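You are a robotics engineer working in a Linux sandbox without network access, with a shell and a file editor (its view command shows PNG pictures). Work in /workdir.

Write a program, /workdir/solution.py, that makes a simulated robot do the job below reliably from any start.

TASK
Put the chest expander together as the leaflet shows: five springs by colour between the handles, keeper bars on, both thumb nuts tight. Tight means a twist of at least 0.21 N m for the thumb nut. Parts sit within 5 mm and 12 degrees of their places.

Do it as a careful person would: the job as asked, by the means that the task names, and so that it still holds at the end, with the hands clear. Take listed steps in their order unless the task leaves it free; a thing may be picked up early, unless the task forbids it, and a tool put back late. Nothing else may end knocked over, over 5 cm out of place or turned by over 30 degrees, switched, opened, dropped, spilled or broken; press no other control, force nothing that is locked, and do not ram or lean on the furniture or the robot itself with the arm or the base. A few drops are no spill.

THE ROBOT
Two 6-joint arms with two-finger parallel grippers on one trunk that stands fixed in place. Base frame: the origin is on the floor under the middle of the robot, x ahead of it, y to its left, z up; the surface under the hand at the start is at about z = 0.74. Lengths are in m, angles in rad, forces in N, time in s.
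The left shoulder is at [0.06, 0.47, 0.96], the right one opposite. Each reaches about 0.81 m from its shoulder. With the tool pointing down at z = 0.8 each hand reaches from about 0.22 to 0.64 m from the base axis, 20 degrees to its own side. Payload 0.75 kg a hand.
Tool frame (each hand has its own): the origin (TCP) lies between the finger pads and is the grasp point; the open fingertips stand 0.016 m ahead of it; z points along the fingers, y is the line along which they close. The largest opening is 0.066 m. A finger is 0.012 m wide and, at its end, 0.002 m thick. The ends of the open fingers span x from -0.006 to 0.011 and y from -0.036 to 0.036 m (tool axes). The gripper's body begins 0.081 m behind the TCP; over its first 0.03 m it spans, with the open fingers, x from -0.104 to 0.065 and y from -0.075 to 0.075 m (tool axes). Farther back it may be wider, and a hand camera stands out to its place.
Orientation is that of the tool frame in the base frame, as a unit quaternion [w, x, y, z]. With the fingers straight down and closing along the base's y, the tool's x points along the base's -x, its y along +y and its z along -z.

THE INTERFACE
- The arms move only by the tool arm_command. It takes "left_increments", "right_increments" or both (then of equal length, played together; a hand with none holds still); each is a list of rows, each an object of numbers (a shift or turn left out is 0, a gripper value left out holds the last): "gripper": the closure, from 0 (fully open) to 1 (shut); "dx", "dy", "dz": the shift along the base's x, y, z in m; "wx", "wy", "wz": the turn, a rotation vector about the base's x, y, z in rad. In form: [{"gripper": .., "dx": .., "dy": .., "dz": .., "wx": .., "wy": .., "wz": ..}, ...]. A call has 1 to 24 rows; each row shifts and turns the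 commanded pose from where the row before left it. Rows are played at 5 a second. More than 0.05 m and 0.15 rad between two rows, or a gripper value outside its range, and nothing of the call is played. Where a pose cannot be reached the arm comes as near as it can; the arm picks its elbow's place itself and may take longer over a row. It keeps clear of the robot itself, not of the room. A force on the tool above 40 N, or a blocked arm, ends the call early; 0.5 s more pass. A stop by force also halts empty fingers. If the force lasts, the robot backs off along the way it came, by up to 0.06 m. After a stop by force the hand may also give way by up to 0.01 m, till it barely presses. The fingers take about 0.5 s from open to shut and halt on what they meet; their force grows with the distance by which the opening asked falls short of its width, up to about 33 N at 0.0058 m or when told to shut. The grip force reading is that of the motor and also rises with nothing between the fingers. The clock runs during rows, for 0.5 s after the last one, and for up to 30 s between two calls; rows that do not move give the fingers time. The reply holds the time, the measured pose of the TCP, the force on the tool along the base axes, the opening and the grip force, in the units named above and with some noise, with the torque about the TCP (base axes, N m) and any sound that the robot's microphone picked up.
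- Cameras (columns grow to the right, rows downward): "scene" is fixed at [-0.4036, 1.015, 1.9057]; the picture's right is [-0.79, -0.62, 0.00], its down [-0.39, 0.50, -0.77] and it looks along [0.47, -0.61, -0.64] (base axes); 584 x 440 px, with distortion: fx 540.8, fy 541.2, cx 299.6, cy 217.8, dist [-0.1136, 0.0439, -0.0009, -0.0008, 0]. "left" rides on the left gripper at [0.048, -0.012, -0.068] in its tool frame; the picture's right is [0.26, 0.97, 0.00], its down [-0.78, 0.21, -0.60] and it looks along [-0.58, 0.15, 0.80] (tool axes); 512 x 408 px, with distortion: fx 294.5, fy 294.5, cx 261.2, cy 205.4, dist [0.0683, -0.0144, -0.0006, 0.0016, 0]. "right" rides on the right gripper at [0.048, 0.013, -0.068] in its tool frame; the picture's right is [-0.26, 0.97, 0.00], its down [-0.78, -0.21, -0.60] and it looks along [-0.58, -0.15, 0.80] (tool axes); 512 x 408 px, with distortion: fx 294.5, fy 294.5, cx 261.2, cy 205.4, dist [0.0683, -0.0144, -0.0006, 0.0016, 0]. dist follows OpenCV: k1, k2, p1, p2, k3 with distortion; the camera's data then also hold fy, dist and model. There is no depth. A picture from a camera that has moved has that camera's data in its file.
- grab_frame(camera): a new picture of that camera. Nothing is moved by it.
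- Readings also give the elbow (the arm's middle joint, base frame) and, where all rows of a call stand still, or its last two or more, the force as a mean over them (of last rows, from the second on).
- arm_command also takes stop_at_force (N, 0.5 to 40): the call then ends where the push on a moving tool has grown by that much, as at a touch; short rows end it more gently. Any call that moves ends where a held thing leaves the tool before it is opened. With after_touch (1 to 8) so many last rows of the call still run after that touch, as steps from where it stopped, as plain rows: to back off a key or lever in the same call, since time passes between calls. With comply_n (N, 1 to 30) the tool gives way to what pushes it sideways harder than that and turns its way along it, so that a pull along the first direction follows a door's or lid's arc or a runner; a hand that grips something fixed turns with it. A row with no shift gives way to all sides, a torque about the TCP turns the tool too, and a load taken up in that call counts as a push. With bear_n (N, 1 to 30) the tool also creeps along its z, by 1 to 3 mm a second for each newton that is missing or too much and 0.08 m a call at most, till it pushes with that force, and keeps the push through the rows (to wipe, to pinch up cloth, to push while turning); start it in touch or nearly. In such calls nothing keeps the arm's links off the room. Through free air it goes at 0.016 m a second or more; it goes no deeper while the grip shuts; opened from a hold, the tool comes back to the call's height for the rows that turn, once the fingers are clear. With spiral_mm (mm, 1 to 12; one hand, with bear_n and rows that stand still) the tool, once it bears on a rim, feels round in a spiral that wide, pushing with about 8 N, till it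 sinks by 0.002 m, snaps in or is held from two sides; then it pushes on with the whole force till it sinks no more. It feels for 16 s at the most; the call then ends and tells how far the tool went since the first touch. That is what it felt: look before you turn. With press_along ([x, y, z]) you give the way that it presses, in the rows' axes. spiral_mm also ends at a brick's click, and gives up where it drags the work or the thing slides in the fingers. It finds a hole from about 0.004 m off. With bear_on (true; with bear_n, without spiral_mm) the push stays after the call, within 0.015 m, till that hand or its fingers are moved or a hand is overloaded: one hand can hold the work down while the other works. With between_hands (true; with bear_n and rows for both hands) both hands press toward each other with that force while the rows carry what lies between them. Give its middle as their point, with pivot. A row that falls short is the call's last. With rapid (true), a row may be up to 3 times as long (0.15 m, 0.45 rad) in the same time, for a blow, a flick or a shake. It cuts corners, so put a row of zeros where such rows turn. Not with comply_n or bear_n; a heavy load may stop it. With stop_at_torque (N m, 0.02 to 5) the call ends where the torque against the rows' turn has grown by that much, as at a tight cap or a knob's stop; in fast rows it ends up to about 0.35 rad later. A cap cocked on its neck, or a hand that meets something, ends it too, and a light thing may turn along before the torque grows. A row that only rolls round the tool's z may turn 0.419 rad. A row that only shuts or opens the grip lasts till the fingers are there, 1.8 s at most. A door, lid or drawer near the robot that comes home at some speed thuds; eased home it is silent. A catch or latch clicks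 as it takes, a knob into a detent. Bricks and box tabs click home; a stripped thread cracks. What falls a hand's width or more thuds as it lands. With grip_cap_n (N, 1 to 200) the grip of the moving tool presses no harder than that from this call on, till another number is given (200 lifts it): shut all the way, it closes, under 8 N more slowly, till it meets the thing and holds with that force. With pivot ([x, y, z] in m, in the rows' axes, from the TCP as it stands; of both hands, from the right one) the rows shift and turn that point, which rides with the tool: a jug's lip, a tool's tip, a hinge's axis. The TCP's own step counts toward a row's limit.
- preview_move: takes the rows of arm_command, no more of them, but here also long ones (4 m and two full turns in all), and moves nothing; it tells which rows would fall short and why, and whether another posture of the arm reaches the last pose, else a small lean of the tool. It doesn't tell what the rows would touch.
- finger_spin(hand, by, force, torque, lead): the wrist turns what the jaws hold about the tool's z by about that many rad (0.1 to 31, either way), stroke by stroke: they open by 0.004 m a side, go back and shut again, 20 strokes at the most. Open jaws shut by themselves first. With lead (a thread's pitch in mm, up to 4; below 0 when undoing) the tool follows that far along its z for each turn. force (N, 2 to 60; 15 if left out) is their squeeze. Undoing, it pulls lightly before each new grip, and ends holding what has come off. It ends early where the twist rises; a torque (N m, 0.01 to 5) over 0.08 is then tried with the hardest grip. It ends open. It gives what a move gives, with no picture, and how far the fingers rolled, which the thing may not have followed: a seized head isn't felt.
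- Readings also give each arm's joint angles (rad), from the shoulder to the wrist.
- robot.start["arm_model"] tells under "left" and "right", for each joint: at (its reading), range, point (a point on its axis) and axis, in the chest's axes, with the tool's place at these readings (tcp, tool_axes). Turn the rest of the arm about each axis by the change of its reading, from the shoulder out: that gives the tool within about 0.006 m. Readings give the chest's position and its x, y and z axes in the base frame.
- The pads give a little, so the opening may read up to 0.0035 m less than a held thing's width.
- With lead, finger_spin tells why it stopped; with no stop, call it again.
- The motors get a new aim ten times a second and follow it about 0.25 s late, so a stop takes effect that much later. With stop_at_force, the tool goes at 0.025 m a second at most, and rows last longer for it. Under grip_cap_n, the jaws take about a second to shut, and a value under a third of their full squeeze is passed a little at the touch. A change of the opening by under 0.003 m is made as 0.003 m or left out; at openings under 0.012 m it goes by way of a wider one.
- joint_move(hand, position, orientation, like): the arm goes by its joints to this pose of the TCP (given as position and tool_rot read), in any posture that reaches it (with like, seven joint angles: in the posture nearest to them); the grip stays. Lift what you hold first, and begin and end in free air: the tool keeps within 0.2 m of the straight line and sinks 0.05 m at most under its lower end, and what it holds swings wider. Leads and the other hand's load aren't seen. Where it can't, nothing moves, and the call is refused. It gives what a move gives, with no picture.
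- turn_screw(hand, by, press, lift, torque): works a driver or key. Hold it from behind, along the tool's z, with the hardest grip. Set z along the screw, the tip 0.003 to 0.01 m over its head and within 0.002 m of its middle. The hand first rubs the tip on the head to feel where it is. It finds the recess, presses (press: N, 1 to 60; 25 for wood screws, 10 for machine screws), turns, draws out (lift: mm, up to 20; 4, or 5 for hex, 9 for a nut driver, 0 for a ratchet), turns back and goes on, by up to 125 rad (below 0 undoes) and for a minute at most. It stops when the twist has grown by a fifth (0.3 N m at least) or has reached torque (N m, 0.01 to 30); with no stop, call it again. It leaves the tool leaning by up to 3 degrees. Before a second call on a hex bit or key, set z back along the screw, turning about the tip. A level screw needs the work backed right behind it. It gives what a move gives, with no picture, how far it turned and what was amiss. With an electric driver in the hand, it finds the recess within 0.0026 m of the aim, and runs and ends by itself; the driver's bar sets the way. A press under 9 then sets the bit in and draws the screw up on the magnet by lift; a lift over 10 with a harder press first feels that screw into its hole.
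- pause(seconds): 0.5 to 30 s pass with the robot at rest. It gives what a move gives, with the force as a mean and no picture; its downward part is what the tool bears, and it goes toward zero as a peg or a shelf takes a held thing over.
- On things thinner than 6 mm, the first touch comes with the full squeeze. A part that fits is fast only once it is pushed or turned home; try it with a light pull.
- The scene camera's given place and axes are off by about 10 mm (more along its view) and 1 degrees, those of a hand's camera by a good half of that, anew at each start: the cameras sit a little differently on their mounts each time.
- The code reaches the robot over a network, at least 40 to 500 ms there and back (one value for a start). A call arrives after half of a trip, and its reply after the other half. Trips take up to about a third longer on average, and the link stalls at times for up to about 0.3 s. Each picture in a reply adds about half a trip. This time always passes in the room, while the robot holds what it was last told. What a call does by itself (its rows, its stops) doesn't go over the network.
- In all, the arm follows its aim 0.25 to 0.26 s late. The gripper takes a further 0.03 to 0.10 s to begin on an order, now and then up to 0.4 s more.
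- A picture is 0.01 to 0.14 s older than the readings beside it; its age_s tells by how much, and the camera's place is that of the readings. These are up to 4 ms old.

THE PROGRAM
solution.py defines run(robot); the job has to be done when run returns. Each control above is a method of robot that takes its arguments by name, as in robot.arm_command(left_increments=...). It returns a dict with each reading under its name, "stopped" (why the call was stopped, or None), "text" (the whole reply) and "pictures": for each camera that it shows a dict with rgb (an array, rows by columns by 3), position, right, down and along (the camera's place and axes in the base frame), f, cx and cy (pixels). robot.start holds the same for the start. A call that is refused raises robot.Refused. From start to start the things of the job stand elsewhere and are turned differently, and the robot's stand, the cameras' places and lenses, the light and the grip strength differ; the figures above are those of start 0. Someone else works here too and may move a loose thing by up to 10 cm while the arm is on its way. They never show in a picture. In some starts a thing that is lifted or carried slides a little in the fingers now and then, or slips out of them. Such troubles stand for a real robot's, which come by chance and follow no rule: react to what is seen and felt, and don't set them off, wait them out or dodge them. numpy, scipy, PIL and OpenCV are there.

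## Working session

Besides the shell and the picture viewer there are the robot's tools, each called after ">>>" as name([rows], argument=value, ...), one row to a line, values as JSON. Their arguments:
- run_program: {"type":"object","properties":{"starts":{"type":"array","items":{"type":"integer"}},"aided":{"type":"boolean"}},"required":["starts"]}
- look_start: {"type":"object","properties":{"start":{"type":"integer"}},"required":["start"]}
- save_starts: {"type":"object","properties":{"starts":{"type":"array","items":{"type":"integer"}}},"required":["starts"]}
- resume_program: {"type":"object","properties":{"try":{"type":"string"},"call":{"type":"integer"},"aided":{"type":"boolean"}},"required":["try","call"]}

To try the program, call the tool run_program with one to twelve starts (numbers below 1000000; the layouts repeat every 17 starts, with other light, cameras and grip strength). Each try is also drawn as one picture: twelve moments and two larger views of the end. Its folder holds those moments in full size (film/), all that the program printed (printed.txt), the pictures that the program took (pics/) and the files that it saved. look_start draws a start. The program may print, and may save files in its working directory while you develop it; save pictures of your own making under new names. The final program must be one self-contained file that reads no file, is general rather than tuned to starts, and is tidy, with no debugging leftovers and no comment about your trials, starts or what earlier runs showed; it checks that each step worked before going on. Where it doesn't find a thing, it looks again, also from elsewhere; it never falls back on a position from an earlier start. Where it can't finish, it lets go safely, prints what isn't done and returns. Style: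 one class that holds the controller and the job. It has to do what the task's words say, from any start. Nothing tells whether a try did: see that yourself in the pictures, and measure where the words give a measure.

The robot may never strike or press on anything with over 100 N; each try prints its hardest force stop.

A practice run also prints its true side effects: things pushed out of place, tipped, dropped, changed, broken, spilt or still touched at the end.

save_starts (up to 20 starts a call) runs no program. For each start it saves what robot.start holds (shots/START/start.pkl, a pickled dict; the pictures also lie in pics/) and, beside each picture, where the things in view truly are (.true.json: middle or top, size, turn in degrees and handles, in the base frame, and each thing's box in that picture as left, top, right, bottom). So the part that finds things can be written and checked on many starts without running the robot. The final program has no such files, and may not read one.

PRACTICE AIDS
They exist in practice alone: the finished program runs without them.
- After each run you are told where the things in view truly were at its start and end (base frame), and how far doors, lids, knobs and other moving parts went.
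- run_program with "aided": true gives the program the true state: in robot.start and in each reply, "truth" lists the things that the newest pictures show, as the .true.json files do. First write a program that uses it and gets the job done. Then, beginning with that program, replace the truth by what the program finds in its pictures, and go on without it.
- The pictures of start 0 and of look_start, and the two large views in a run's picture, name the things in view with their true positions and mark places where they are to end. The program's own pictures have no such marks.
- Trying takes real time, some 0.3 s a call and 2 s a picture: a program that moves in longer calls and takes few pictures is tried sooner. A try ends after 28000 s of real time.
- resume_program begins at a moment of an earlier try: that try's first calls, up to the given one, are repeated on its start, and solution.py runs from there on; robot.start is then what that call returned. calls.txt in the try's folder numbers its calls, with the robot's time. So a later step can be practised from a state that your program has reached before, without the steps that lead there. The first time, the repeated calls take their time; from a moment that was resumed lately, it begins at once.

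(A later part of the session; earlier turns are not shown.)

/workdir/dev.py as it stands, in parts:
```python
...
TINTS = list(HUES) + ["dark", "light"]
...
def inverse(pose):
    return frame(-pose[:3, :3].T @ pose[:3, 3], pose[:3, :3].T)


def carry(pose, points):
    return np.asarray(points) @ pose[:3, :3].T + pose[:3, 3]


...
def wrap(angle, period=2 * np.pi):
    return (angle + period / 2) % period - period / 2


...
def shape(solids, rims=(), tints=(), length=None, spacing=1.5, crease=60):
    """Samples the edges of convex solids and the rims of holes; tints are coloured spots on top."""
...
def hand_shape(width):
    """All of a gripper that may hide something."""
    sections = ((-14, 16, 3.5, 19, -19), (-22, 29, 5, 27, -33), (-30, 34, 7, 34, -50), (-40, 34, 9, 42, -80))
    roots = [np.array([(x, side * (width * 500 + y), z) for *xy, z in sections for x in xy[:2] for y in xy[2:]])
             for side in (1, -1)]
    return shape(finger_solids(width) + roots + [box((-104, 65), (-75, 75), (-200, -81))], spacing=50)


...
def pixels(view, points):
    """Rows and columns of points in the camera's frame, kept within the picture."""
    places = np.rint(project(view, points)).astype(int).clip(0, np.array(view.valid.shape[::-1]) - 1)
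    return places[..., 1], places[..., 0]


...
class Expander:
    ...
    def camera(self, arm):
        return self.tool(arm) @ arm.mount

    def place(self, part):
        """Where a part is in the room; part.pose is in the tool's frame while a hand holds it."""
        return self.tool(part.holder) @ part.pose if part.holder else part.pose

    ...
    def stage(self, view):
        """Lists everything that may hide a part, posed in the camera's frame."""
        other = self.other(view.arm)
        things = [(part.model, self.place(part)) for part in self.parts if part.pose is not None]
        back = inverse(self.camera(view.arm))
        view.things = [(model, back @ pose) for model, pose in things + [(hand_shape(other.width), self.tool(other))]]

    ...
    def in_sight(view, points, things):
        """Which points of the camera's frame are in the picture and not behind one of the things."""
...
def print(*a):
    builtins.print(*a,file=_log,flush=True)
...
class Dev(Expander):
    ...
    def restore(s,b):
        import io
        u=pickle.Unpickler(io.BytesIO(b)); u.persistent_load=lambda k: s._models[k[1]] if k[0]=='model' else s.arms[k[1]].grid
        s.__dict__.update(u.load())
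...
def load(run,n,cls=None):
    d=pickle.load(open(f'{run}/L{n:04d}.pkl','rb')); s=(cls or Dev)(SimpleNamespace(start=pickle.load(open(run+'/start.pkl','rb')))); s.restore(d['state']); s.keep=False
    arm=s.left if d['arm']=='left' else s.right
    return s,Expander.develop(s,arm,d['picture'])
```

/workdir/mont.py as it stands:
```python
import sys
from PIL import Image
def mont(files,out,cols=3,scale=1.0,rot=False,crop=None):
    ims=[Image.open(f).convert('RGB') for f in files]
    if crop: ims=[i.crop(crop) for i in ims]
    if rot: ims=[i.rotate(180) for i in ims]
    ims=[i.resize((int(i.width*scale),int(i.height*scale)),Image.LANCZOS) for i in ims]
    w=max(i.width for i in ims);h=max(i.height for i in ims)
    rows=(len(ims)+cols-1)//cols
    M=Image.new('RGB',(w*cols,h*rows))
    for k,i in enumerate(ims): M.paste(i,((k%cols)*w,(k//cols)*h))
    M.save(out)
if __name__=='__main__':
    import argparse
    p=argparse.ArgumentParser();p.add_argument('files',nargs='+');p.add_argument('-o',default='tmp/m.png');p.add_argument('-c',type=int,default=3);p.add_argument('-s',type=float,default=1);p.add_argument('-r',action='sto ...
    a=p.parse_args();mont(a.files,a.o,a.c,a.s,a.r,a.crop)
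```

```bash
cd /workdir; grep -n -E "Next:|Trouble|take |stroke|tightened|square|skew|drawn|started" runs/024_start26/log.txt | tail -90 | cut -c1-330
```

```text
17:Next: the first handle
28:Next: the second handle
40:Next: the second handle
42:Trouble: it has been moved
45:Next: the first handle
56:Next: the second handle
68:Next: fetching the right keeper bar
80:Next: fetching the right keeper bar
91:Next: fetching the right thumb nut
97:Trouble: stopped in row 4 (left hand): the held thing left the tool; the commanded pose is now the measured one
102:Next: fetching the right thumb nut
114:Next: fetching the right thumb nut
126:Next: spring 3 (red spring)
151:Next: spring 2 (blue spring)
173:Next: spring 4 (blue spring)
195:Next: spring 1 (yellow spring)
232:Next: spring 5 (yellow spring)
254:Next: the left keeper bar
280:Next: the right keeper bar
284:Trouble: it is not where it was
289:Next: the right keeper bar
312:Next: putting on the left thumb nut
331:700 started thumb nut [ 0.1 -0.8  4.7 -2.1  2.9 62.9]
334:Next: running down the left thumb nut
340:734 take thumb nut 5.9 [ 5.4  0.4 20. ] [350.8  71.4 739.8  -0.2   0.2 -91.2] t 1034 wall 1161
341:736 stroke thumb nut [ 0. -0.  0.] [[ 1.2  4.6 -0.8]] -2.883 0.0256 0.132
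343:743 take thumb nut 5.0 [ 2.1  0.2 21.1] [352.3  73.4 740.3  -0.6   0.3 -92.8] t 1056 wall 1267
344:745 stroke thumb nut [-0.  0. -0.] [[1.4 2.6 0.1]] -2.892 0.0254 0.091
346:752 take thumb nut 4.6 [ 2.7 -0.8 21.9] [352.4  74.8 739.9  -0.1   0.4 -92.5] t 1078 wall 1368
347:754 stroke thumb nut [-0.  0. -0.] [[0.1 1.5 1.4]] -2.897 0.0254 0.123
349:761 take thumb nut 3.7 [ 3.6  0.1 20. ] [350.8  75.6 740.   -0.2   0.4 -91.7] t 1100 wall 1478
350:763 stroke thumb nut [ 0. -0.  0.] [[-0.2  2.6 -0.5]] -2.896 0.0254 0.116
352:769 take thumb nut 2.9 [ 2.  -0.6 21.3] [349.4  76.8 739.9  -0.2   0.5 -91.1] t 1120 wall 1574
353:771 stroke thumb nut [ 0. -0.  0.] [[ 0.4 -0.1  1.3]] -2.89 0.0254 0.102
355:779 take thumb nut 2.3 [ 3.7 -1.  20.1] [346.4  76.9 740.2  -0.3   0.5 -90.8] t 1142 wall 1679
356:782 stroke thumb nut [ 5.3 -0.1  0. ] [[ 3.5  0.8 -0.6]] -2.876 0.0254 0.218
358:789 take thumb nut 1.3 [ 2.4  0.8 22.1] [348.4  77.2 740.2  -0.3   0.4 -90.8] t 1165 wall 1784
360:791 stroke thumb nut [ 0. -0.  0.] [[-0.4 -0.3  1.4]] -0.073 0.0254 -0.243
363:806 square thumb nut 4.4 3.7 3.2
366:Next: tightening the left thumb nut
372:837 take thumb nut 1.3 [ 3.1 -0.4 20.3] [343.5  80.  739.1   0.7   0.3 -90.1] t 1244 wall 1965
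373:840 drawn thumb nut [ 345.8 -166.3  739.3   -0.4    1.6   90.9] [[ 4.4  0.7 -1.2]] [-4.0, 1.1, -0.2] [0.6, 0.4, 0.3]
374:841 drawn thumb nut [ 344.2 -167.4  739.5   -0.     2.3   90.9] [[ 4.2 -1.2 -0.7]] [-3.3, 2.4, 0.3] [-0.2, -0.3, -0.7]
377:845 skew thumb nut 0.7 -0.2 [ 3.   0.1 20.2]
378:877 tightened thumb nut 0.1202283532441615 [ 0.13  0.03  0.01  0.11  0.14  0.04  0.11  0.07  0.09  0.02  0.14  0.11  0.09  0.09  0.14  0.05  0.18  0.17 -0.01  0.1  -0.02  0.09  0.23  0.28  0.27  0.27  0.26  0.31  0.34  0.35  0.41] 0.37057209048970124 0.274 0.0252
382:894 square thumb nut 4.1 2.4 3.8
383:Trouble: the expander is out of square
386:Next: tightening the left thumb nut
392:919 take thumb nut 1.0 [ 2.8 -0.1 21.8] [343.   77.7 739.4   1.3   0.2 -89.5] t 1360 wall 2257
393:922 drawn thumb nut [ 346.4 -169.6  740.4    0.4    0.8   91.1] [[ 4.8 -0.4  0.8]] [-1.1, 4.0, 0.7] [2.4, -2.4, 1.5]
394:923 drawn thumb nut [ 343.9 -171.3  740.5    1.1    1.6   91.2] [[ 4.4 -2.2  0.8]] [-3.1, 4.4, -0.2] [1.2, -1.7, 0.7]
397:927 skew thumb nut -1.1 -2.0 [ 3.6  0.  20.7]
400:932 skew thumb nut -2.2 -3.0 [ 3.6  0.  20.6]
401:952 tightened thumb nut 0.1202283532441615 [0.05 0.12 0.13 0.06 0.05 0.04 0.11 0.15 0.14 0.2  0.18 0.2  0.26 0.38 0.32 0.32 0.36 0.35 0.39] 0.3673156547609231 0.993 0.0252
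405:970 square thumb nut 2.0 0.2 3.9
408:Next: putting on the right thumb nut
413:Trouble: stopped in row 4 (right hand): the held thing left the tool; the commanded pose is now the measured one
418:Next: putting on the right thumb nut
434:1022 started thumb nut [ 1.2 -1.3 -1.6 -0.3 -0.  -0.9]
437:Next: running down the right thumb nut
443:1061 take thumb nut -5.1 [ 2.9  0.3 25.8] [ 344.7 -170.   739.8    0.2   -0.5   91.5] t 1565 wall 2731
444:1063 stroke thumb nut [-0. -0.  0.] [[ 1.8 -2.1 -0. ]] -2.889 0.0254 0.199
446:1070 take thumb nut -5.4 [ 2.9 -1.2 26.3] [ 344.3 -170.4  740.     0.1    0.2   91.4] t 1583 wall 2848
447:1072 stroke thumb nut [-0. -0.  0.] [[ 2.9 -2.3  1.2]] -2.892 0.027 0.098
449:1079 take thumb nut -5.9 [ 4.  -0.9 27.5] [ 345.6 -171.7  740.4    0.1   -0.3   90.4] t 1604 wall 2960
450:1081 stroke thumb nut [-0. -0.  0.] [[ 2.2 -2.2  1.9]] -2.899 0.0254 0.059
453:1098 square thumb nut 4.1 2.5 2.9
456:Next: tightening the right thumb nut
462:1124 take thumb nut -4.0 [ 2.1 -0.7 25.1] [ 345.  -171.4  740.3    0.3   -0.4   90.7] t 1684 wall 3158
463:1127 drawn thumb nut [339.2  70.3 740.5  -1.4  -0.3 -88.8] [[2.9 1.3 0.1]] [3.2, -0.3, 6.7] [1.2, 2.1, 0.9]
464:1128 drawn thumb nut [340.   70.  742.3  -2.6  -0.7 -88.9] [[ 2.4  0.7 -0.3]] [1.9, 1.5, 4.7] [1.0, 0.7, 2.4]
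465:1212 tightened thumb nut 0.1542147735982748 [-0.05 -0.08 -0.04 -0.02 -0.   -0.08 -0.08 -0.12 -0.04 -0.04 -0.04 -0.02 -0.05 -0.02 -0.07 -0.04  0.02 -0.05  0.   -0.01 -0.   -0.07 -0.01  0.   -0.01 -0.03 -0.08 -0.05 -0.08 -0.03 -0.06 -0.   -0.05 -0.08 -0.06 -0.01
471:1231 square thumb nut 1.6 1.2 1.0
472:Trouble: it does not get tight
475:Next: running down the right thumb nut
481:1258 take thumb nut -4.7 [ 2.5  0.3 25.4] [ 346.  -174.7  740.4   -0.1   -0.2   91.2] t 1880 wall 3880
482:1260 stroke thumb nut [-0. -0.  0.] [[ 0.7 -1.  -0.2]] -2.896 0.0272 0.109
484:1266 take thumb nut -5.2 [ 2.2 -0.9 26.1] [ 345.8 -174.8  740.3    0.6   -0.    90.8] t 1901 wall 3984
485:1268 stroke thumb nut [-0. -0.  0.] [[ 1.2 -1.2  0.3]] -2.89 0.0254 0.145
487:1275 take thumb nut -5.0 [ 2.6  0.6 26.1] [ 345.3 -175.8  740.3    0.4   -0.    90.9] t 1921 wall 4069
488:1277 stroke thumb nut [ 0.  0. -0.] [[ 0.4 -1.7  0.3]] -2.901 0.0272 0.077
491:1294 square thumb nut -0.8 -0.8 2.0
494:Next: tightening the right thumb nut
500:1318 take thumb nut -3.3 [ 3.3 -0.2 25.4] [ 343.  -175.7  739.7   -1.2   -0.    90.7] t 2001 wall 4226
501:1321 drawn thumb nut [341.9  64.8 742.2  -1.3  -0.4 -89.1] [[4.1 1.9 1.1]] [1.3, 1.1, 4.2] [1.0, 0.7, 1.4]
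502:1322 drawn thumb nut [342.5  64.  743.5  -2.6  -0.8 -89.2] [[4.3 1.6 1.1]] [0.6, 3.1, 4.4] [1.5, 0.2, 1.2]
503:1406 tightened thumb nut 0.1542147735982748 [-0.03  0.   -0.04 -0.06 -0.01 -0.02 -0.06 -0.03  0.   -0.03 -0.05 -0.04 -0.02 -0.03 -0.09 -0.01 -0.02 -0.02 -0.05  0.01 -0.05 -0.02 -0.03 -0.03 -0.05  0.01 -0.06 -0.02 -0.05 -0.03 -0.05  0.05 -0.05 -0.01 -0.09  0.07
509:1425 square thumb nut 0.9 0.4 1.3
510:Trouble: it does not get tight
```

```bash
cd /workdir; sed -n 405,445p runs/024_start26/log.txt | cut -c1-250; cat t16.py
```

```text
970 square thumb nut 2.0 0.2 3.9
MARK 970 970 t 1431.8
STEP t 1432 wall 2419
Next: putting on the right thumb nut
   L973 r ok *th94/0/1
   L976 r ok *th89/0/2
980 gripped thumb nut 26.8 [-0.2 -0.2  0.9  0.1 -0.1  0.2]
  STOP 982 stopped in row 4 (right hand): the held thing left the tool; the commanded pose is now the measured one
Trouble: stopped in row 4 (right hand): the held thing left the tool; the commanded pose is now the measured one
MARK 982 982 t 1451.2
STEP t 1451 wall 2432
   L988 r FAIL da100/0/2 *th--
   L990 r ok da100/0/1 *th85/n/0
Next: putting on the right thumb nut
   L993 r ok *th83/0/2
   L996 r ok *th78/0/2
1002 gripped thumb nut 26.2 [-0.4 -1.6 -0.5  0.2 -0.2 -0.1]
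   L1009 r ok *ha88/0/2 *th65/0/1
1009 held thumb nut 25.2 [ 0.9  0.1  1.1  0.2 -2.  -0. ]
1009 over thumb nut [ 2.2 -0.3 32. ] [ 0.9  0.1  1.1  0.2 -2.  -0. ]
   L1013 r ok *ha82/0/1 *th65/0/1
1013 held thumb nut 25.2 [ 0.9  0.2  1.1  0.2 -2.2 -0. ]
1013 hover thumb nut [-0.2 -0.3 14.3] [ 0.9  0.2  1.1  0.2 -2.2 -0. ]
1014 lowered thumb nut [ 0.5 -0.2  8.5] [-4.2, -5.1, 2.8]
1015 lowered thumb nut [-0.2  0.2  5.1] [-3.8, -3.1, 2.6]
   L1017 r ok *ha91/0/1 *th71/0/0
1017 held thumb nut 25.2 [ 0.8  0.1  1.3  0.1 -2.2 -0. ]
1017 down thumb nut [0.  0.3 4.7] [ 0.8  0.1  1.3  0.1 -2.2 -0. ]
   L1022 r ok *ha75/0/2 *th88/0/3
1022 started thumb nut [ 1.2 -1.3 -1.6 -0.3 -0.  -0.9]
MARK 1022 1022 t 1504.7
STEP t 1505 wall 2495
Next: running down the right thumb nut
   L1027 l ok *ha91/0/1 th86/0/2
   L1030 l ok *ha94/0/2
1036 gripped handle 24.6 [-0.8 -0.3 -0.4  0.2 -0.  -0.1]
   L1053 r ok *ha88/0/2 *th81/0/3
   L1057 r ok *ha80/0/3 *th73/1/2
1061 take thumb nut -5.1 [ 2.9  0.3 25.8] [ 344.7 -170.   739.8    0.2   -0.5   91.5] t 1565 wall 2731
1063 stroke thumb nut [-0. -0.  0.] [[ 1.8 -2.1 -0. ]] -2.889 0.0254 0.199
   L1068 r ok *ha72/0/0 *th84/1/1
import sys
from dev import *
from PIL import Image
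run=sys.argv[1]; ims=[]
for n in map(int,sys.argv[2:]):
    s,v=load(run,n); Expander.study(s,v,[p for p in s.parts if p.holder]+s.handles)
    nut=[p for p in s.nuts if p.holder] or [v.arm.nut]
    T=inverse(s.camera(v.arm))@s.place(nut[0]); u=project(v,carry(T,(0,0,0.006))); r=int(0.03*v.lens[0,0]/T[2,3]); k=max(1,int(400/(2*r)))
    for im in (cv2.resize(np.clip(v.image,0,255).astype(np.uint8),None,fx=k,fy=k,interpolation=cv2.INTER_CUBIC),overlay(s,v,k)):
        ims.append(Image.fromarray(im).crop([int((u[0]-r)*k),int((u[1]-r)*k),int((u[0]+r)*k),int((u[1]+r)*k)]).resize((380,380)))
n=len(ims)//2; M=Image.new('RGB',(380*n,760))
for i,im in enumerate(ims): M.paste(im,(380*(i//2),380*(i%2)))
M.save('tmp/m.png')
```

```bash
cd /workdir; export OMP_NUM_THREADS=1; python3 t16.py runs/024_start26 976 996 1009 1057
```

```text
(no output)
```

View /workdir/tmp/m.png

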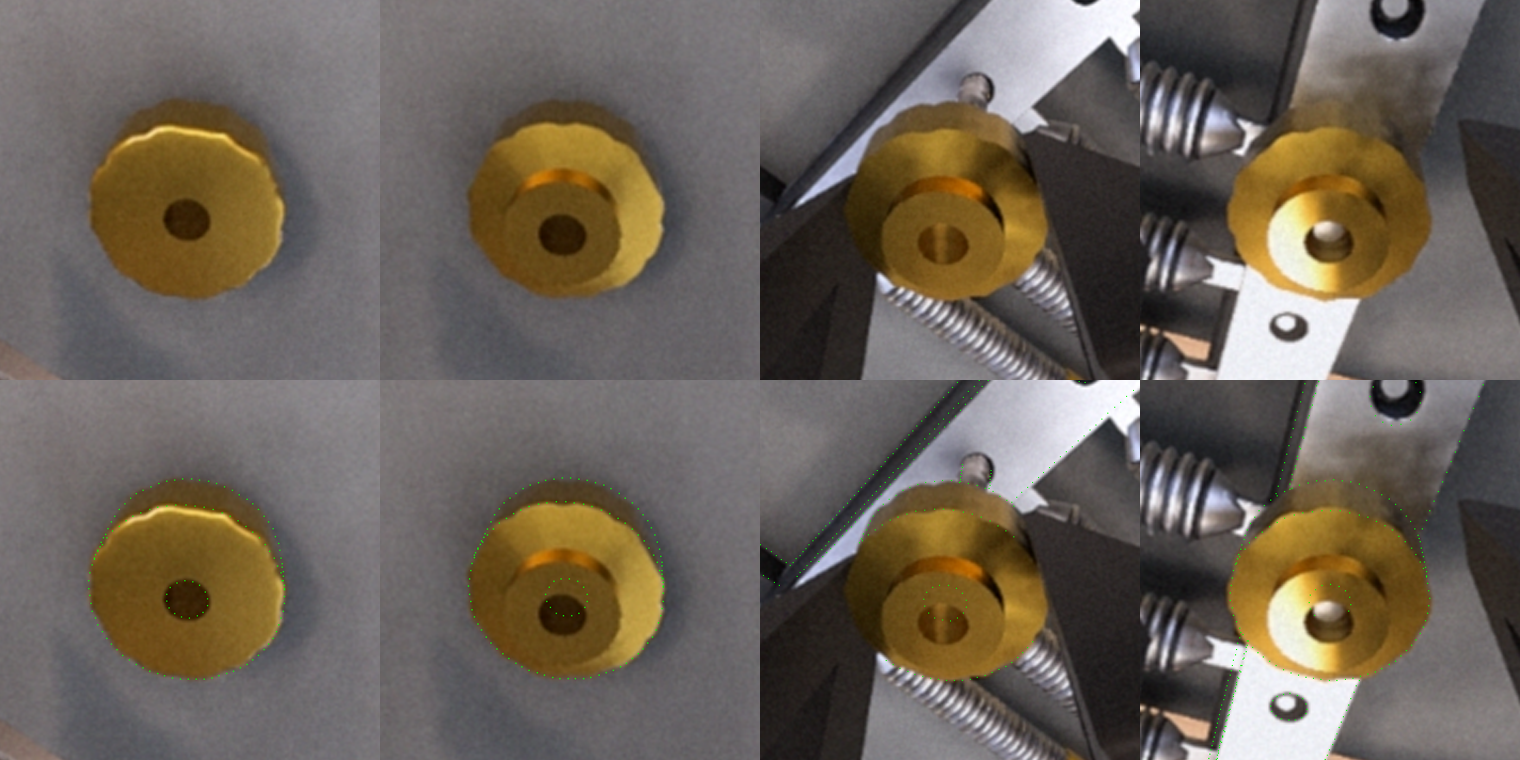

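```bash
cd /workdir; ls runs/024_start16 | grep -v "^L0\|^L1\|^M_"; for s in 16 23 14 15 17 21; do echo == $s; grep -n -E "Next: (tight|runn|putt)|Trouble| square| skew" runs/024_start$s/log.txt | awk -F: '$1>250' | cut -c1-110; done
```

```text
calls.txt
film
film.png
log.txt
map.png
moves.pkl
pics
printed.txt
solution.py
start.pkl
== 16
289:Next: putting on the left thumb nut
311:Next: running down the left thumb nut
340:813 square thumb nut -2.6 -5.7 3.6
343:Next: tightening the left thumb nut
354:851 skew thumb nut -5.4 -6.5 [ 2.3 -0.2 22.2]
357:856 skew thumb nut -3.8 -3.6 [ 2.2 -0.1 22.3]
360:861 skew thumb nut -1.8 0.8 [ 2.3 -0.1 22.2]
363:866 skew thumb nut -1.6 1.0 [ 2.2 -0.1 22.2]
366:871 skew thumb nut -1.5 1.6 [ 2.7 -0.2 21.6]
371:920 square thumb nut 6.1 5.1 3.8
372:Trouble: the expander is out of square
375:Next: tightening the left thumb nut
386:957 skew thumb nut 2.8 2.2 [ 3.1 -0.3 19.8]
389:962 skew thumb nut 1.3 0.2 [ 2.8 -0.1 20.3]
392:967 skew thumb nut -4.0 -5.1 [ 2.7 -0.1 20.4]
397:1002 square thumb nut -2.3 -7.2 3.6
400:Next: putting on the right thumb nut
479:Next: running down the right thumb nut
508:1310 square thumb nut 0.9 -3.3 4.1
511:Next: tightening the right thumb nut
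524:1387 square thumb nut -3.6 -5.1 1.7
525:Trouble: the expander is out of square
528:Next: tightening the right thumb nut
537:1432 square thumb nut -3.6 -5.1 1.2
540:Next: tightening the left thumb nut
551:1464 skew thumb nut -7.1 -6.4 [ 0.6 -0.6 22.6]
554:1469 skew thumb nut -6.8 -5.4 [ 0.8 -0.6 22.4]
557:1474 skew thumb nut -6.9 -5.4 [ 0.6 -0.6 22.6]
560:1479 skew thumb nut -7.3 -5.7 [ 0.7 -0.6 22.6]
563:1484 skew thumb nut -7.1 -3.1 [ 0.6 -0.6 22.6]
568:1521 square thumb nut -6.1 -4.3 3.3
569:Trouble: the expander is out of square
572:Next: tightening the left thumb nut
583:1556 skew thumb nut -7.2 -6.3 [ 1.6 -0.6 21.5]
586:1561 skew thumb nut -7.5 -5.6 [ 1.  -0.4 22.5]
589:1566 skew thumb nut -7.0 -3.9 [ 1.5 -0.6 21.6]
592:1571 skew thumb nut -6.8 -1.3 [ 1.5 -0.6 21.6]
595:1576 skew thumb nut -6.5 -0.5 [ 1.5 -0.6 21.6]
600:1612 square thumb nut -3.0 2.6 2.6
603:Next: tightening the right thumb nut
616:1691 square thumb nut -0.6 -3.6 1.3
== 23
324:Next: putting on the left thumb nut
344:Next: running down the left thumb nut
373:865 square thumb nut 14.1 7.3 2.7
376:Next: tightening the left thumb nut
387:903 skew thumb nut 11.0 7.7 [ 3.3  0.2 22. ]
390:908 skew thumb nut 5.6 1.6 [ 3.7  0.  21.5]
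393:913 skew thumb nut 1.0 -3.6 [ 3.8 -0.  21.3]
398:952 square thumb nut -2.4 -7.2 3.7
401:Next: putting on the right thumb nut
439:Next: running down the right thumb nut
446:Trouble: the fingers do not get to it
449:Next: running down the right thumb nut
478:1189 square thumb nut -3.4 -4.5 3.8
481:Next: tightening the right thumb nut
490:1231 square thumb nut -1.9 -3.7 2.7
493:Next: tightening the left thumb nut
504:1265 skew thumb nut -0.2 1.3 [ 1.7 -0.2 21. ]
509:1305 square thumb nut -2.9 -3.4 5.2
512:Next: tightening the right thumb nut
526:1401 square thumb nut -2.6 -5.2 2.7
527:Trouble: the expander is out of square
530:Next: tightening the right thumb nut
539:1445 square thumb nut -2.8 -4.8 2.6
542:Next: tightening the left thumb nut
553:1477 skew thumb nut -4.6 -2.5 [ 1.1 -0.3 21.4]
556:1482 skew thumb nut -3.5 -1.2 [ 1.  -0.1 21.6]
559:1487 skew thumb nut -1.6 2.0 [ 1.  -0.3 21.4]
562:1492 skew thumb nut -0.9 2.7 [ 1.2 -0.3 21.2]
567:1534 square thumb nut -1.2 -1.8 4.0
== 14
262:Next: putting on the left thumb nut
282:Next: running down the left thumb nut
311:722 square thumb nut 8.6 -2.3 2.2
314:Next: tightening the left thumb nut
325:755 skew thumb nut 4.9 0.3 [ 3.4  0.  22.2]
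328:760 skew thumb nut 2.3 -2.1 [ 3.5 -0.  21.9]
331:765 skew thumb nut 2.4 -2.1 [ 3.4  0.1 22.2]
334:770 skew thumb nut -2.1 -7.3 [ 3.5  0.  22.1]
337:775 skew thumb nut -2.1 -7.6 [ 3.4  0.  22.1]
342:827 square thumb nut -1.8 -6.3 3.4
345:Next: putting on the right thumb nut
364:Next: running down the right thumb nut
393:978 square thumb nut -5.6 -3.4 4.4
396:Next: tightening the right thumb nut
409:1057 square thumb nut -4.9 -3.8 1.1
410:Trouble: the expander is out of square
413:Next: tightening the right thumb nut
426:1119 square thumb nut -4.8 -4.0 1.2
427:Trouble: the expander is out of square
431:Next: tightening the right thumb nut
444:1183 square thumb nut -4.7 -4.3 1.4
445:Trouble: the expander is out of square
448:Next: tightening the right thumb nut
461:1244 square thumb nut -4.7 -4.2 1.3
== 15
259:Next: putting on the left thumb nut
281:Next: running down the left thumb nut
310:745 square thumb nut 4.1 -0.9 3.0
313:Next: tightening the left thumb nut
324:780 skew thumb nut 2.8 1.9 [ 0.3 -0.2 21.5]
327:785 skew thumb nut 1.2 0.2 [ 0.1 -0.2 21.8]
330:790 skew thumb nut 0.9 0.3 [ 0.3 -0.1 21.5]
335:833 square thumb nut 2.6 -0.6 3.9
338:Next: putting on the right thumb nut
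360:Next: running down the right thumb nut
389:997 square thumb nut 1.3 1.3 4.1
392:Next: tightening the right thumb nut
405:1071 square thumb nut 1.0 0.6 1.4
== 17
304:Next: putting on the left thumb nut
326:Next: running down the left thumb nut
355:803 square thumb nut 1.7 0.3 3.3
358:Next: tightening the left thumb nut
369:841 skew thumb nut -1.8 -5.2 [ 2.7 -0.1 19.7]
372:846 skew thumb nut -1.9 -5.1 [ 2.7 -0.1 19.8]
375:851 skew thumb nut -1.2 -4.3 [ 2.8 -0.1 19.8]
380:896 square thumb nut 2.3 -1.5 3.0
383:Next: putting on the right thumb nut
423:Next: running down the right thumb nut
452:1102 square thumb nut 2.1 0.6 3.9
455:Next: tightening the right thumb nut
468:1171 square thumb nut 0.6 0.1 1.0
== 21
287:Next: putting on the left thumb nut
327:Next: running down the left thumb nut
356:826 square thumb nut 15.1 2.6 -0.1
359:Next: tightening the left thumb nut
370:861 skew thumb nut 4.9 3.3 [ 3.8  0.1 21.3]
373:866 skew thumb nut 2.1 0.4 [ 3.6  0.1 21.9]
376:871 skew thumb nut -3.0 -3.5 [ 3.6  0.1 22. ]
379:876 skew thumb nut -2.6 -3.5 [ 3.7  0.1 21.9]
382:881 skew thumb nut -2.6 -3.0 [ 3.7  0.1 22. ]
387:928 square thumb nut 4.2 0.4 3.3
388:Trouble: the expander is out of square
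391:Next: tightening the left thumb nut
402:963 skew thumb nut -0.1 0.2 [ 2.1  0.  21.7]
405:968 skew thumb nut -0.3 0.6 [ 2.1 -0.  21.6]
408:973 skew thumb nut -0.6 0.4 [ 2.1 -0.  21.6]
411:978 skew thumb nut -2.6 -2.9 [ 2.1 -0.  21.7]
416:1012 square thumb nut 1.2 -3.2 3.2
419:Next: putting on the right thumb nut
444:Next: running down the right thumb nut
473:1190 square thumb nut 1.2 -0.7 4.3
476:Next: tightening the right thumb nut
489:1263 square thumb nut -0.0 -0.7 1.2
```

View /workdir/runs/024_start23/film.png

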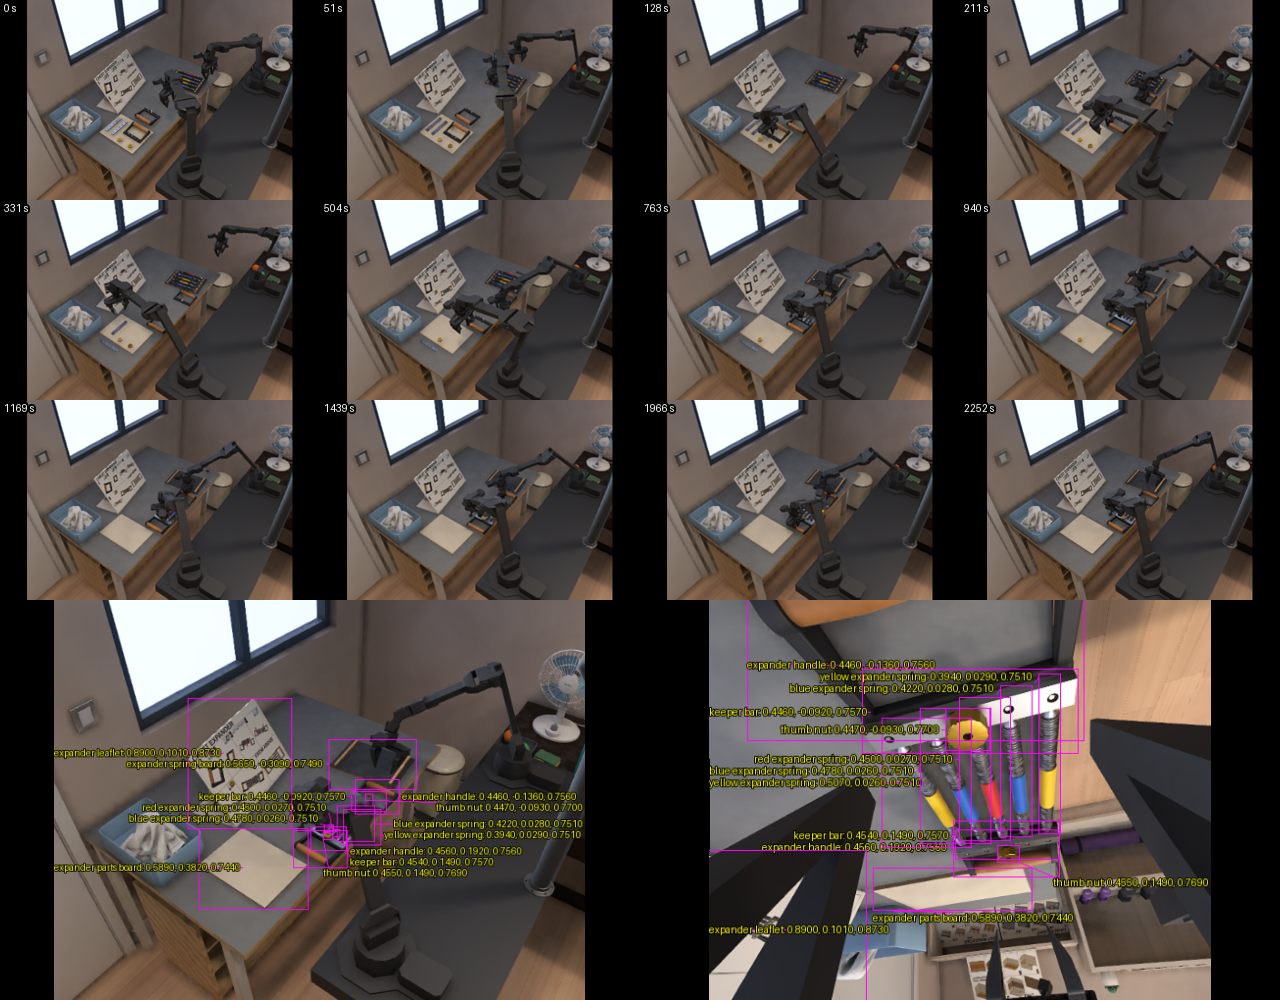

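```bash
cd /workdir; cat runs/024_start23/printed.txt | tail -20; tail -3 runs/024_start23/calls.txt; ls runs/024_start23/film; ls shots; cat shots/0/pics/000_scene.true.json | head -c 2500
```

```text
Traceback (most recent call last):
  File "solution.py", line 1820, in run
    try: s.work()
         ~~~~~~^^
  File "solution.py", line 1723, in work
    failures = 0 if self.attempt(partial(self.next_step, failures)) else failures + 1
                    ~~~~~~~~~~~~^^^^^^^^^^^^^^^^^^^^^^^^^^^^^^^^^^^
  File "solution.py", line 1732, in attempt
    action()
    ~~~~~~^^
  File "solution.py", line 1791, in next_step
    if time.time()-T0>s.limit: raise TimeoutError('dev limit')
                               ^^^^^^^^^^^^^^^^^^^^^^^^^^^^^^^
TimeoutError: dev limit
UNDONE ['tightening the left thumb nut', 'tightening the right thumb nut'] t 2251 wall 4596
1532 2250.0 s arm_command
1533 2251.2 s pause
1534 2251.4 s grab_frame
00_0s.png
01_51s.png
02_128s.png
03_211s.png
04_331s.png
05_504s.png
06_763s.png
07_940s.png
08_1169s.png
09_1439s.png
10_1966s.png
11_2252s.png
0
1
10
11
12
13
14
15
16
2
3
4
5
6
7
8
9
{"time_s": 0.0, "things": [{"name": "expander handle", "centre": [0.5, 0.074, 0.756], "size": [0.11, 0.144, 0.033], "yaw": -95.0, "tilt": 0, "foot_top_z": [0.74, 0.773], "box": [231, 217, 275, 253]}, {"name": "expander handle", "centre": [0.44, 0.247, 0.764], "size": [0.11, 0.144, 0.033], "yaw": 82.0, "tilt": 0, "foot_top_z": [0.748, 0.781], "box": [205, 248, 265, 296]}, {"name": "yellow expander spring", "centre": [0.476, -0.382, 0.759], "size": [0.256, 0.016, 0.014], "yaw": -8.0, "tilt": 0, "foot_top_z": [0.752, 0.766], "box": [320, 155, 372, 185]}, {"name": "blue expander spring", "centre": [0.482, -0.341, 0.759], "size": [0.256, 0.016, 0.014], "yaw": -8.0, "tilt":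 0, "foot_top_z": [0.752, 0.766], "box": [312, 160, 366, 190]}, {"name": "red expander spring", "centre": [0.458, -0.507, 0.759], "size": [0.256, 0.016, 0.014], "yaw": -8.0, "tilt": 0, "foot_top_z": [0.752, 0.766], "box": [342, 144, 395, 171]}, {"name": "blue expander spring", "centre": [0.464, -0.465, 0.759], "size": [0.256, 0.016, 0.014], "yaw": -8.0, "tilt": 0, "foot_top_z": [0.752, 0.766], "box": [335, 147, 388, 175]}, {"name": "yellow expander spring", "centre": [0.47, -0.424, 0.759], "size": [0.256, 0.016, 0.014], "yaw": -8.0, "tilt": 0, "foot_top_z": [0.752, 0.766], "box": [327, 151, 380, 180]}, {"name": "keeper bar", "centre": [0.548, 0.274, 0.752], "size": [0.02, 0.14, 0.009], "yaw": -4.0, "tilt": 0, "foot_top_z": [0.748, 0.757], "box": [182, 247, 222, 277]}, {"name": "keeper bar", "centre": [0.603, 0.271, 0.752], "size": [0.02, 0.14, 0.009], "yaw": -4.0, "tilt": 0, "foot_top_z": [0.748, 0.757], "box": [171, 239, 210, 268]}, {"name": "thumb nut", "centre": [0.394, 0.358, 0.755], "size": [0.028, 0.028, 0.015], "yaw": -94.0, "tilt": 0, "foot_top_z": [0.748, 0.763], "box": [215, 296, 225, 306]}, {"name": "thumb nut", "centre": [0.475, 0.368, 0.755], "size": [0.028, 0.028, 0.015], "yaw": -136.0, "tilt": 0, "foot_top_z": [0.748, 0.763], "box": [191, 285, 202, 295]}, {"name": "expander parts board", "centre": [0.488, 0.279, 0.744], "size": [0.21, 0.29, 0.008], "yaw": -94.0, "tilt": 0, "foot_top_z": [0.74, 0.748], "box": [158, 233, 275, 320]}, {"name": "expander spring board", "centre": [0.47, -0.424, 0.749], "size": [0.21, 0.29, 0.018], "yaw": -98.0, "tilt": 0, "foot_top_z": [0.74, 0.758], "box": [309, 143, 401, 198]}]}
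```

```bash
cd /workdir; export OMP_NUM_THREADS=1; cat > t22.py <<'E'
import sys,glob,re
from dev import *
# colour of the tint spots of accepted parts, per run and camera
for run in sorted(glob.glob('runs/02[24]_start*')):
    out={}
    ns=[int(re.findall(r'L(\d+)',f)[0]) for f in sorted(glob.glob(run+'/L*.pkl'))]
    st=pickle.load(open(run+'/start.pkl','rb')); s=Dev(SimpleNamespace(start=st)); s.keep=False
    for n in ns[1:14]+ns[14:160:9]:
        d=pickle.load(open(f'{run}/L{n:04d}.pkl','rb'))
        try: s.restore(d['state'])
        except Exception as e: print(e); break
        arm=s.left if d['arm']=='left' else s.right
        im=cv2.remap(d['picture']['rgb'].astype(np.float32),*arm.grid,cv2.INTER_LINEAR); im=cv2.GaussianBlur(im,(0,0),0.7)
        v=SimpleNamespace(arm=arm,lens=arm.lens,valid=np.ones(im.shape[:2],bool)); v.valid[[0,-1]]=False; v.valid[:,[0,-1]]=False; v.valid[290:]=False
        s.stage(v); v.things.append((hand_shape(arm.width),inverse(arm.mount))); 
        v.things[-1][0].planes.pop()
        hsv=cv2.cvtColor(im/255,cv2.COLOR_RGB2HSV)
        for p in s.parts:
            if p.pose is None: continue
            T=inverse(s.camera(arm))@s.place(p)
            if T[2,3]>0.45: continue
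            P=carry(T,p.model.spots+(0,0,6e-4)); ok=s.in_sight(v,P,v.things)
            for t in set(p.model.tints[ok]):
                k=ok&(p.model.tints==t)
                if k.sum()>=3:
                    c=hsv[pixels(v,P[k])]; c[:,0]=wrap(c[:,0]-100,360)+100
                    out.setdefault((arm.name[0],p.kind[:3]+'-'+TINTS[t][:3]),[]).append(np.median(c,axis=0))
    for cam in 'lr':
        print(run[5:],cam,' | '.join(f"{k[1]} "+"%.0f %.2f %.2f"%tuple(np.median(x,axis=0)) for k,x in sorted(out.items()) if k[0]==cam and k[1] not in('han-lig',)))
E
python3 t22.py
```

```text
022_start1 l bar-lig 24 0.06 0.58 | boa-bei 31 0.24 0.83 | han-dar 2 0.07 0.23 | han-ora 26 0.60 0.75 | nut-yel 39 0.73 0.63 | spr-blu 217 0.68 0.75 | spr-red 4 0.76 0.89 | spr-yel 44 0.83 0.99
022_start1 r bar-lig 127 0.10 0.58 | boa-dar -16 0.04 0.28 | han-dar 11 0.09 0.31 | han-ora 27 0.45 0.79 | nut-yel 36 0.79 0.49 | spr-blu 217 0.66 0.83 | spr-red 3 0.70 0.92 | spr-yel 48 0.68 1.00
022_start10 l bar-lig 227 0.08 0.46 | boa-bei 35 0.17 0.68 | han-dar 231 0.06 0.19 | han-ora 27 0.58 0.64 | nut-yel 41 0.76 0.55 | spr-red 3 0.74 0.68
022_start10 r bar-lig 169 0.11 0.67 | boa-dar 246 0.06 0.27 | han-dar 0 0.06 0.31 | han-ora 26 0.43 0.78 | nut-yel 35 0.75 0.16 | spr-blu 219 0.62 0.85 | spr-red 2 0.67 0.87 | spr-yel 45 0.64 0.96
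022_start11 l bar-lig 9 0.06 0.54 | boa-bei 36 0.22 0.87 | han-dar 8 0.06 0.26 | han-ora 28 0.59 0.86 | nut-yel 39 0.76 0.59 | spr-blu 215 0.68 0.86 | spr-red 4 0.70 0.99 | spr-yel 49 0.66 0.98
022_start11 r bar-lig 207 0.06 0.83 | boa-dar -6 0.04 0.30 | han-dar 14 0.07 0.30 | han-ora 29 0.35 0.61 | nut-yel 36 0.80 0.50 | spr-blu 215 0.63 0.91 | spr-red 2 0.66 0.95 | spr-yel 55 0.48 0.97
022_start12 l bar-lig 19 0.11 0.52 | boa-bei 29 0.28 0.86 | han-dar 10 0.12 0.26 | han-ora 25 0.64 0.83 | nut-yel 36 0.80 0.65 | spr-red 1 0.65 0.94
022_start12 r bar-lig 230 0.04 0.94 | boa-dar -24 0.05 0.29 | han-dar 18 0.13 0.34 | han-ora 26 0.56 0.86 | nut-yel 34 0.66 0.65 | spr-blu 218 0.61 0.82 | spr-red 3 0.62 0.89 | spr-yel 51 0.55 0.93
022_start2 l bar-lig 217 0.12 0.74 | boa-bei 41 0.16 0.86 | han-dar 218 0.06 0.26 | han-ora 28 0.53 0.80 | nut-yel 43 0.72 0.69 | spr-blu 215 0.69 0.77 | spr-red 3 0.70 0.85 | spr-yel 54 0.58 0.88
022_start2 r bar-lig 200 0.01 0.94 | boa-dar 231 0.08 0.34 | han-dar 20 0.08 0.40 | han-ora 31 0.31 0.78 | nut-yel 37 0.65 0.77 | spr-blu 216 0.62 0.96 | spr-red 0 0.60 0.94 | spr-yel 55 0.53 0.99
022_start3 l bar-lig 14 0.16 0.51 | boa-bei 29 0.33 0.81 | han-dar 17 0.18 0.22 | han-ora 24 0.67 0.69 | nut-yel 37 0.79 0.60 | spr-blu 218 0.58 0.62 | spr-red 4 0.77 0.86 | spr-yel 39 0.83 0.94
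022_start3 r bar-lig 129 0.09 0.52 | boa-dar -4 0.06 0.21 | han-dar 19 0.17 0.24 | han-ora 27 0.40 0.78 | nut-yel 40 0.72 0.55 | spr-blu 218 0.62 0.64 | spr-red 4 0.76 0.74 | spr-yel 41 0.78 0.83
022_start4 l bar-lig 223 0.08 0.39 | boa-bei 44 0.22 0.63 | han-dar 40 0.07 0.16 | han-ora 30 0.63 0.58 | nut-yel 39 0.81 0.40
022_start4 r boa-dar 187 0.05 0.27 | han-dar 29 0.06 0.01 | han-ora 31 0.64 0.56 | spr-blu 215 0.71 0.86 | spr-red 4 0.73 0.85 | spr-yel 55 0.63 0.94
022_start5 l bar-lig 222 0.07 0.51 | boa-bei 36 0.20 0.72 | han-dar 229 0.04 0.20 | han-ora 27 0.59 0.63 | nut-yel 42 0.73 0.56
022_start5 r bar-lig 222 0.12 0.66 | boa-dar -13 0.03 0.29 | han-dar 0 0.03 0.28 | han-ora 28 0.65 0.86 | nut-yel 38 0.76 0.46 | spr-blu 217 0.63 0.76 | spr-red 3 0.68 0.87 | spr-yel 47 0.69 1.00
022_start6 l bar-lig 31 0.08 0.56 | boa-bei 35 0.28 0.85 | han-dar 27 0.14 0.25 | han-ora 27 0.63 0.83 | nut-yel 39 0.77 0.65 | spr-blu 216 0.61 0.74 | spr-red 5 0.75 0.90
022_start6 r bar-lig 30 0.12 0.63 | boa-dar 19 0.10 0.25 | han-dar 27 0.21 0.28 | han-ora 31 0.37 0.76 | nut-yel 30 0.75 0.15 | spr-blu 216 0.59 0.70 | spr-red 4 0.72 0.81 | spr-yel 46 0.64 0.89
022_start7 l bar-lig 68 0.09 0.59 | boa-bei 30 0.31 0.81 | han-dar 14 0.17 0.25 | han-ora 25 0.63 0.71 | nut-yel 36 0.80 0.45 | spr-blu 218 0.59 0.72 | spr-red 3 0.72 0.92 | spr-yel 42 0.74 0.97
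022_start7 r bar-lig 234 0.07 0.93 | boa-dar 12 0.11 0.31 | han-ora 27 0.60 0.93 | spr-blu 217 0.60 0.81 | spr-red 3 0.69 0.98 | spr-yel 49 0.61 0.99
022_start8 l bar-lig 32 0.06 0.48 | boa-bei 37 0.22 0.75 | han-dar 22 0.05 0.22 | han-ora 27 0.56 0.57 | nut-yel 40 0.76 0.56 | spr-blu 216 0.69 0.72 | spr-red 4 0.76 0.83 | spr-yel 46 0.80 0.90
022_start8 r bar-lig 17 0.10 0.45 | boa-dar 235 0.04 0.27 | han-dar 9 0.04 0.31 | han-ora 27 0.48 0.73 | nut-yel 36 0.61 0.20 | spr-blu 217 0.66 0.80 | spr-red 3 0.70 0.82 | spr-yel 47 0.73 0.94
022_start9 l bar-lig 26 0.08 0.56 | boa-bei 34 0.28 0.91 | han-dar 17 0.10 0.27 | han-ora 27 0.62 0.89 | nut-yel 39 0.78 0.60 | spr-blu 214 0.66 0.89 | spr-red 5 0.70 1.00 | spr-yel 50 0.58 0.99
022_start9 r bar-lig 224 0.08 0.83 | boa-dar 238 0.06 0.33 | han-dar 21 0.10 0.35 | han-ora 29 0.58 0.89 | nut-yel 40 0.76 0.70 | spr-blu 216 0.67 0.97 | spr-red 3 0.67 0.96 | spr-yel 57 0.55 0.99
024_start13 l 
024_start13 r 
024_start14 l bar-lig 134 0.12 0.49 | boa-bei 33 0.25 0.70 | han-dar 15 0.06 0.21 | han-ora 26 0.60 0.64 | nut-yel 38 0.77 0.51 | spr-blu 217 0.69 0.73 | spr-red 4 0.76 0.86 | spr-yel 45 0.82 0.93
024_start14 r bar-lig 220 0.13 0.49 | boa-dar 213 0.07 0.26 | han-dar 45 0.04 0.28 | han-ora 36 0.22 0.78 | nut-yel 38 0.76 0.44 | spr-blu 216 0.70 0.84 | spr-red 3 0.71 0.90 | spr-yel 49 0.72 0.99
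024_start15 l bar-lig 223 0.14 0.44 | boa-bei 33 0.18 0.62 | han-dar 227 0.07 0.19 | han-ora 24 0.54 0.59 | nut-yel 40 0.76 0.50 | spr-blu 218 0.70 0.64 | spr-red 2 0.72 0.71 | spr-yel 44 0.79 0.83
024_start15 r bar-lig 217 0.26 0.51 | boa-dar 225 0.08 0.23 | han-dar 28 0.08 0.27 | han-ora 30 0.26 0.57 | nut-yel 43 0.68 0.52 | spr-blu 218 0.69 0.71 | spr-red 1 0.66 0.76 | spr-yel 45 0.75 0.85
024_start16 l bar-lig 20 0.15 0.45 | boa-bei 32 0.34 0.75 | han-dar 21 0.19 0.19 | han-ora 26 0.67 0.71 | nut-yel 36 0.81 0.61 | spr-blu 216 0.66 0.65 | spr-red 5 0.81 0.87 | spr-yel 42 0.85 0.93
024_start16 r bar-lig 21 0.25 0.37 | boa-dar 16 0.11 0.23 | han-dar 23 0.16 0.20 | han-ora 27 0.55 0.71 | nut-yel 32 0.73 0.42 | spr-blu 217 0.63 0.64 | spr-red 4 0.76 0.79 | spr-yel 43 0.76 0.89
024_start17 l bar-lig 217 0.12 0.64 | boa-bei 41 0.19 0.78 | han-dar 212 0.05 0.24 | han-ora 28 0.55 0.67 | nut-yel 44 0.73 0.64 | spr-red 4 0.72 0.94
024_start17 r bar-lig 225 0.11 0.55 | boa-dar 219 0.09 0.26 | han-dar 27 0.09 0.27 | han-ora 30 0.56 0.82 | nut-yel 42 0.71 0.51 | spr-blu 216 0.67 0.80 | spr-red 3 0.66 0.84 | spr-yel 50 0.65 0.87
024_start18 l bar-lig 22 0.07 0.54 | boa-bei 31 0.28 0.84 | han-dar 16 0.13 0.25 | han-ora 25 0.62 0.82 | nut-yel 40 0.77 0.74 | spr-blu 217 0.63 0.69 | spr-red 4 0.77 0.93 | spr-yel 44 0.78 0.98
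024_start18 r bar-lig 224 0.11 0.65 | boa-dar 5 0.05 0.28 | han-dar -0 0.04 0.31 | han-ora 27 0.62 0.85 | nut-yel 37 0.78 0.43 | spr-blu 218 0.62 0.77 | spr-red 3 0.67 0.84 | spr-yel 43 0.70 0.95
024_start19 l bar-lig 222 0.10 0.47 | boa-bei 42 0.20 0.68 | han-dar 59 0.05 0.17 | han-ora 28 0.60 0.62 | nut-yel 43 0.76 0.52 | spr-blu 216 0.71 0.65 | spr-red 4 0.76 0.68
024_start19 r bar-lig 234 0.10 0.75 | boa-dar 3 0.08 0.25 | han-dar -5 0.09 0.24 | han-ora 26 0.62 0.82 | nut-yel 40 0.75 0.83 | spr-blu 218 0.61 0.72 | spr-red 2 0.72 0.70 | spr-yel 43 0.72 0.92
024_start21 l bar-lig 24 0.08 0.55 | boa-bei 32 0.30 0.89 | han-dar 22 0.16 0.26 | han-ora 26 0.62 0.83 | nut-yel 39 0.78 0.64 | spr-blu 216 0.64 0.80 | spr-red 5 0.77 1.00 | spr-yel 49 0.73 1.00
024_start21 r bar-lig 175 0.07 0.74 | boa-dar 4 0.07 0.26 | han-dar 23 0.14 0.29 | han-ora 25 0.61 0.78 | nut-yel 42 0.71 0.55 | spr-blu 217 0.63 0.72 | spr-red 4 0.71 0.85 | spr-yel 46 0.67 0.91
024_start23 l bar-lig 122 0.09 0.47 | boa-bei 29 0.22 0.70 | han-dar 10 0.07 0.19 | han-ora 24 0.59 0.63 | nut-yel 39 0.77 0.48 | spr-blu 218 0.71 0.66 | spr-red 3 0.75 0.75 | spr-yel 43 0.83 0.86
024_start23 r bar-lig 131 0.09 0.46 | boa-dar 228 0.11 0.19 | han-dar 24 0.05 0.28 | han-ora 25 0.56 0.51 | nut-yel 39 0.78 0.36 | spr-blu 219 0.68 0.61 | spr-red 0 0.66 0.61 | spr-yel 45 0.74 0.76
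024_start26 l bar-lig 63 0.08 0.49 | boa-bei 29 0.23 0.78 | han-dar 1 0.07 0.22 | han-ora 24 0.58 0.61 | nut-yel 38 0.77 0.53 | spr-blu 218 0.68 0.66 | spr-red 3 0.76 0.80 | spr-yel 44 0.79 0.86
024_start26 r bar-lig 231 0.12 0.56 | boa-dar 242 0.11 0.27 | han-ora 26 0.54 0.83 | nut-yel 36 0.75 0.46 | spr-blu 220 0.66 0.78 | spr-red 1 0.66 0.79 | spr-yel 46 0.66 0.93
024_start27 l bar-lig 25 0.17 0.40 | boa-bei 33 0.33 0.64 | han-dar 25 0.19 0.18 | han-ora 25 0.67 0.61 | nut-yel 38 0.81 0.51
024_start27 r boa-dar 15 0.13 0.24 | nut-yel 40 0.74 0.62 | spr-blu 218 0.61 0.61 | spr-red 4 0.75 0.82 | spr-yel 41 0.77 0.87
024_start28 l bar-lig 27 0.08 0.45 | boa-bei 36 0.32 0.79 | han-dar 31 0.14 0.18 | han-ora 27 0.64 0.66 | nut-yel 38 0.81 0.53
024_start28 r boa-dar 35 0.06 0.26 | han-dar 32 0.06 0.24 | han-ora 28 0.65 0.79 | spr-blu 217 0.62 0.70 | spr-red 4 0.69 0.80 | spr-yel 45 0.77 1.00
```

>>> save_starts(starts=[100,101,102,103,104,105,106,107,108,109,110,111,112,113,114,115,116,117,118,119])

```text
shots/100: start.pkl, pics/000_scene.true.json, pics/000_right.true.json, pics/000_left.true.json
shots/101: start.pkl, pics/000_scene.true.json, pics/000_right.true.json, pics/000_left.true.json
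shots/102: start.pkl, pics/000_scene.true.json, pics/000_right.true.json, pics/000_left.true.json
shots/103: start.pkl, pics/000_scene.true.json, pics/000_right.true.json, pics/000_left.true.json
shots/104: start.pkl, pics/000_scene.true.json, pics/000_right.true.json, pics/000_left.true.json
shots/105: start.pkl, pics/000_scene.true.json, pics/000_right.true.json, pics/000_left.true.json
shots/106: start.pkl, pics/000_scene.true.json, pics/000_right.true.json, pics/000_left.true.json
shots/107: start.pkl, pics/000_scene.true.json, pics/000_right.true.json, pics/000_left.true.json
shots/108: start.pkl, pics/000_scene.true.json, pics/000_right.true.json, pics/000_left.true.json
shots/109: start.pkl, pics/000_scene.true.json, pics/000_right.true.json, pics/000_left.true.json
shots/110: start.pkl, pics/000_scene.true.json, pics/000_right.true.json, pics/000_left.true.json
shots/111: start.pkl, pics/000_scene.true.json, pics/000_right.true.json, pics/000_left.true.json
shots/112: start.pkl, pics/000_scene.true.json, pics/000_right.true.json, pics/000_left.true.json
shots/113: start.pkl, pics/000_scene.true.json, pics/000_right.true.json, pics/000_left.true.json
shots/114: start.pkl, pics/000_scene.true.json, pics/000_right.true.json, pics/000_left.true.json
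shots/115: start.pkl, pics/000_scene.true.json, pics/000_right.true.json, pics/000_left.true.json
shots/116: start.pkl, pics/000_scene.true.json, pics/000_right.true.json, pics/000_left.true.json
shots/117: start.pkl, pics/000_scene.true.json, pics/000_right.true.json, pics/000_left.true.json
shots/118: start.pkl, pics/000_scene.true.json, pics/000_right.true.json, pics/000_left.true.json
shots/119: start.pkl, pics/000_scene.true.json, pics/000_right.true.json, pics/000_left.true.json
```

```bash
cd /workdir; python3 mont.py $(for s in 100 101 102 103 104 105 106 107 108 109 110 111 112 113 114 115 116 117 118 119; do echo shots/$s/pics/000_left.png; done) shots/13/pics/000_left.png runs/024_start13/L0007.jpg runs/024_start19/L0711.jpg runs/024_start19/L0743.jpg -c 6 -s 0.55
```

```text
(no output)
```

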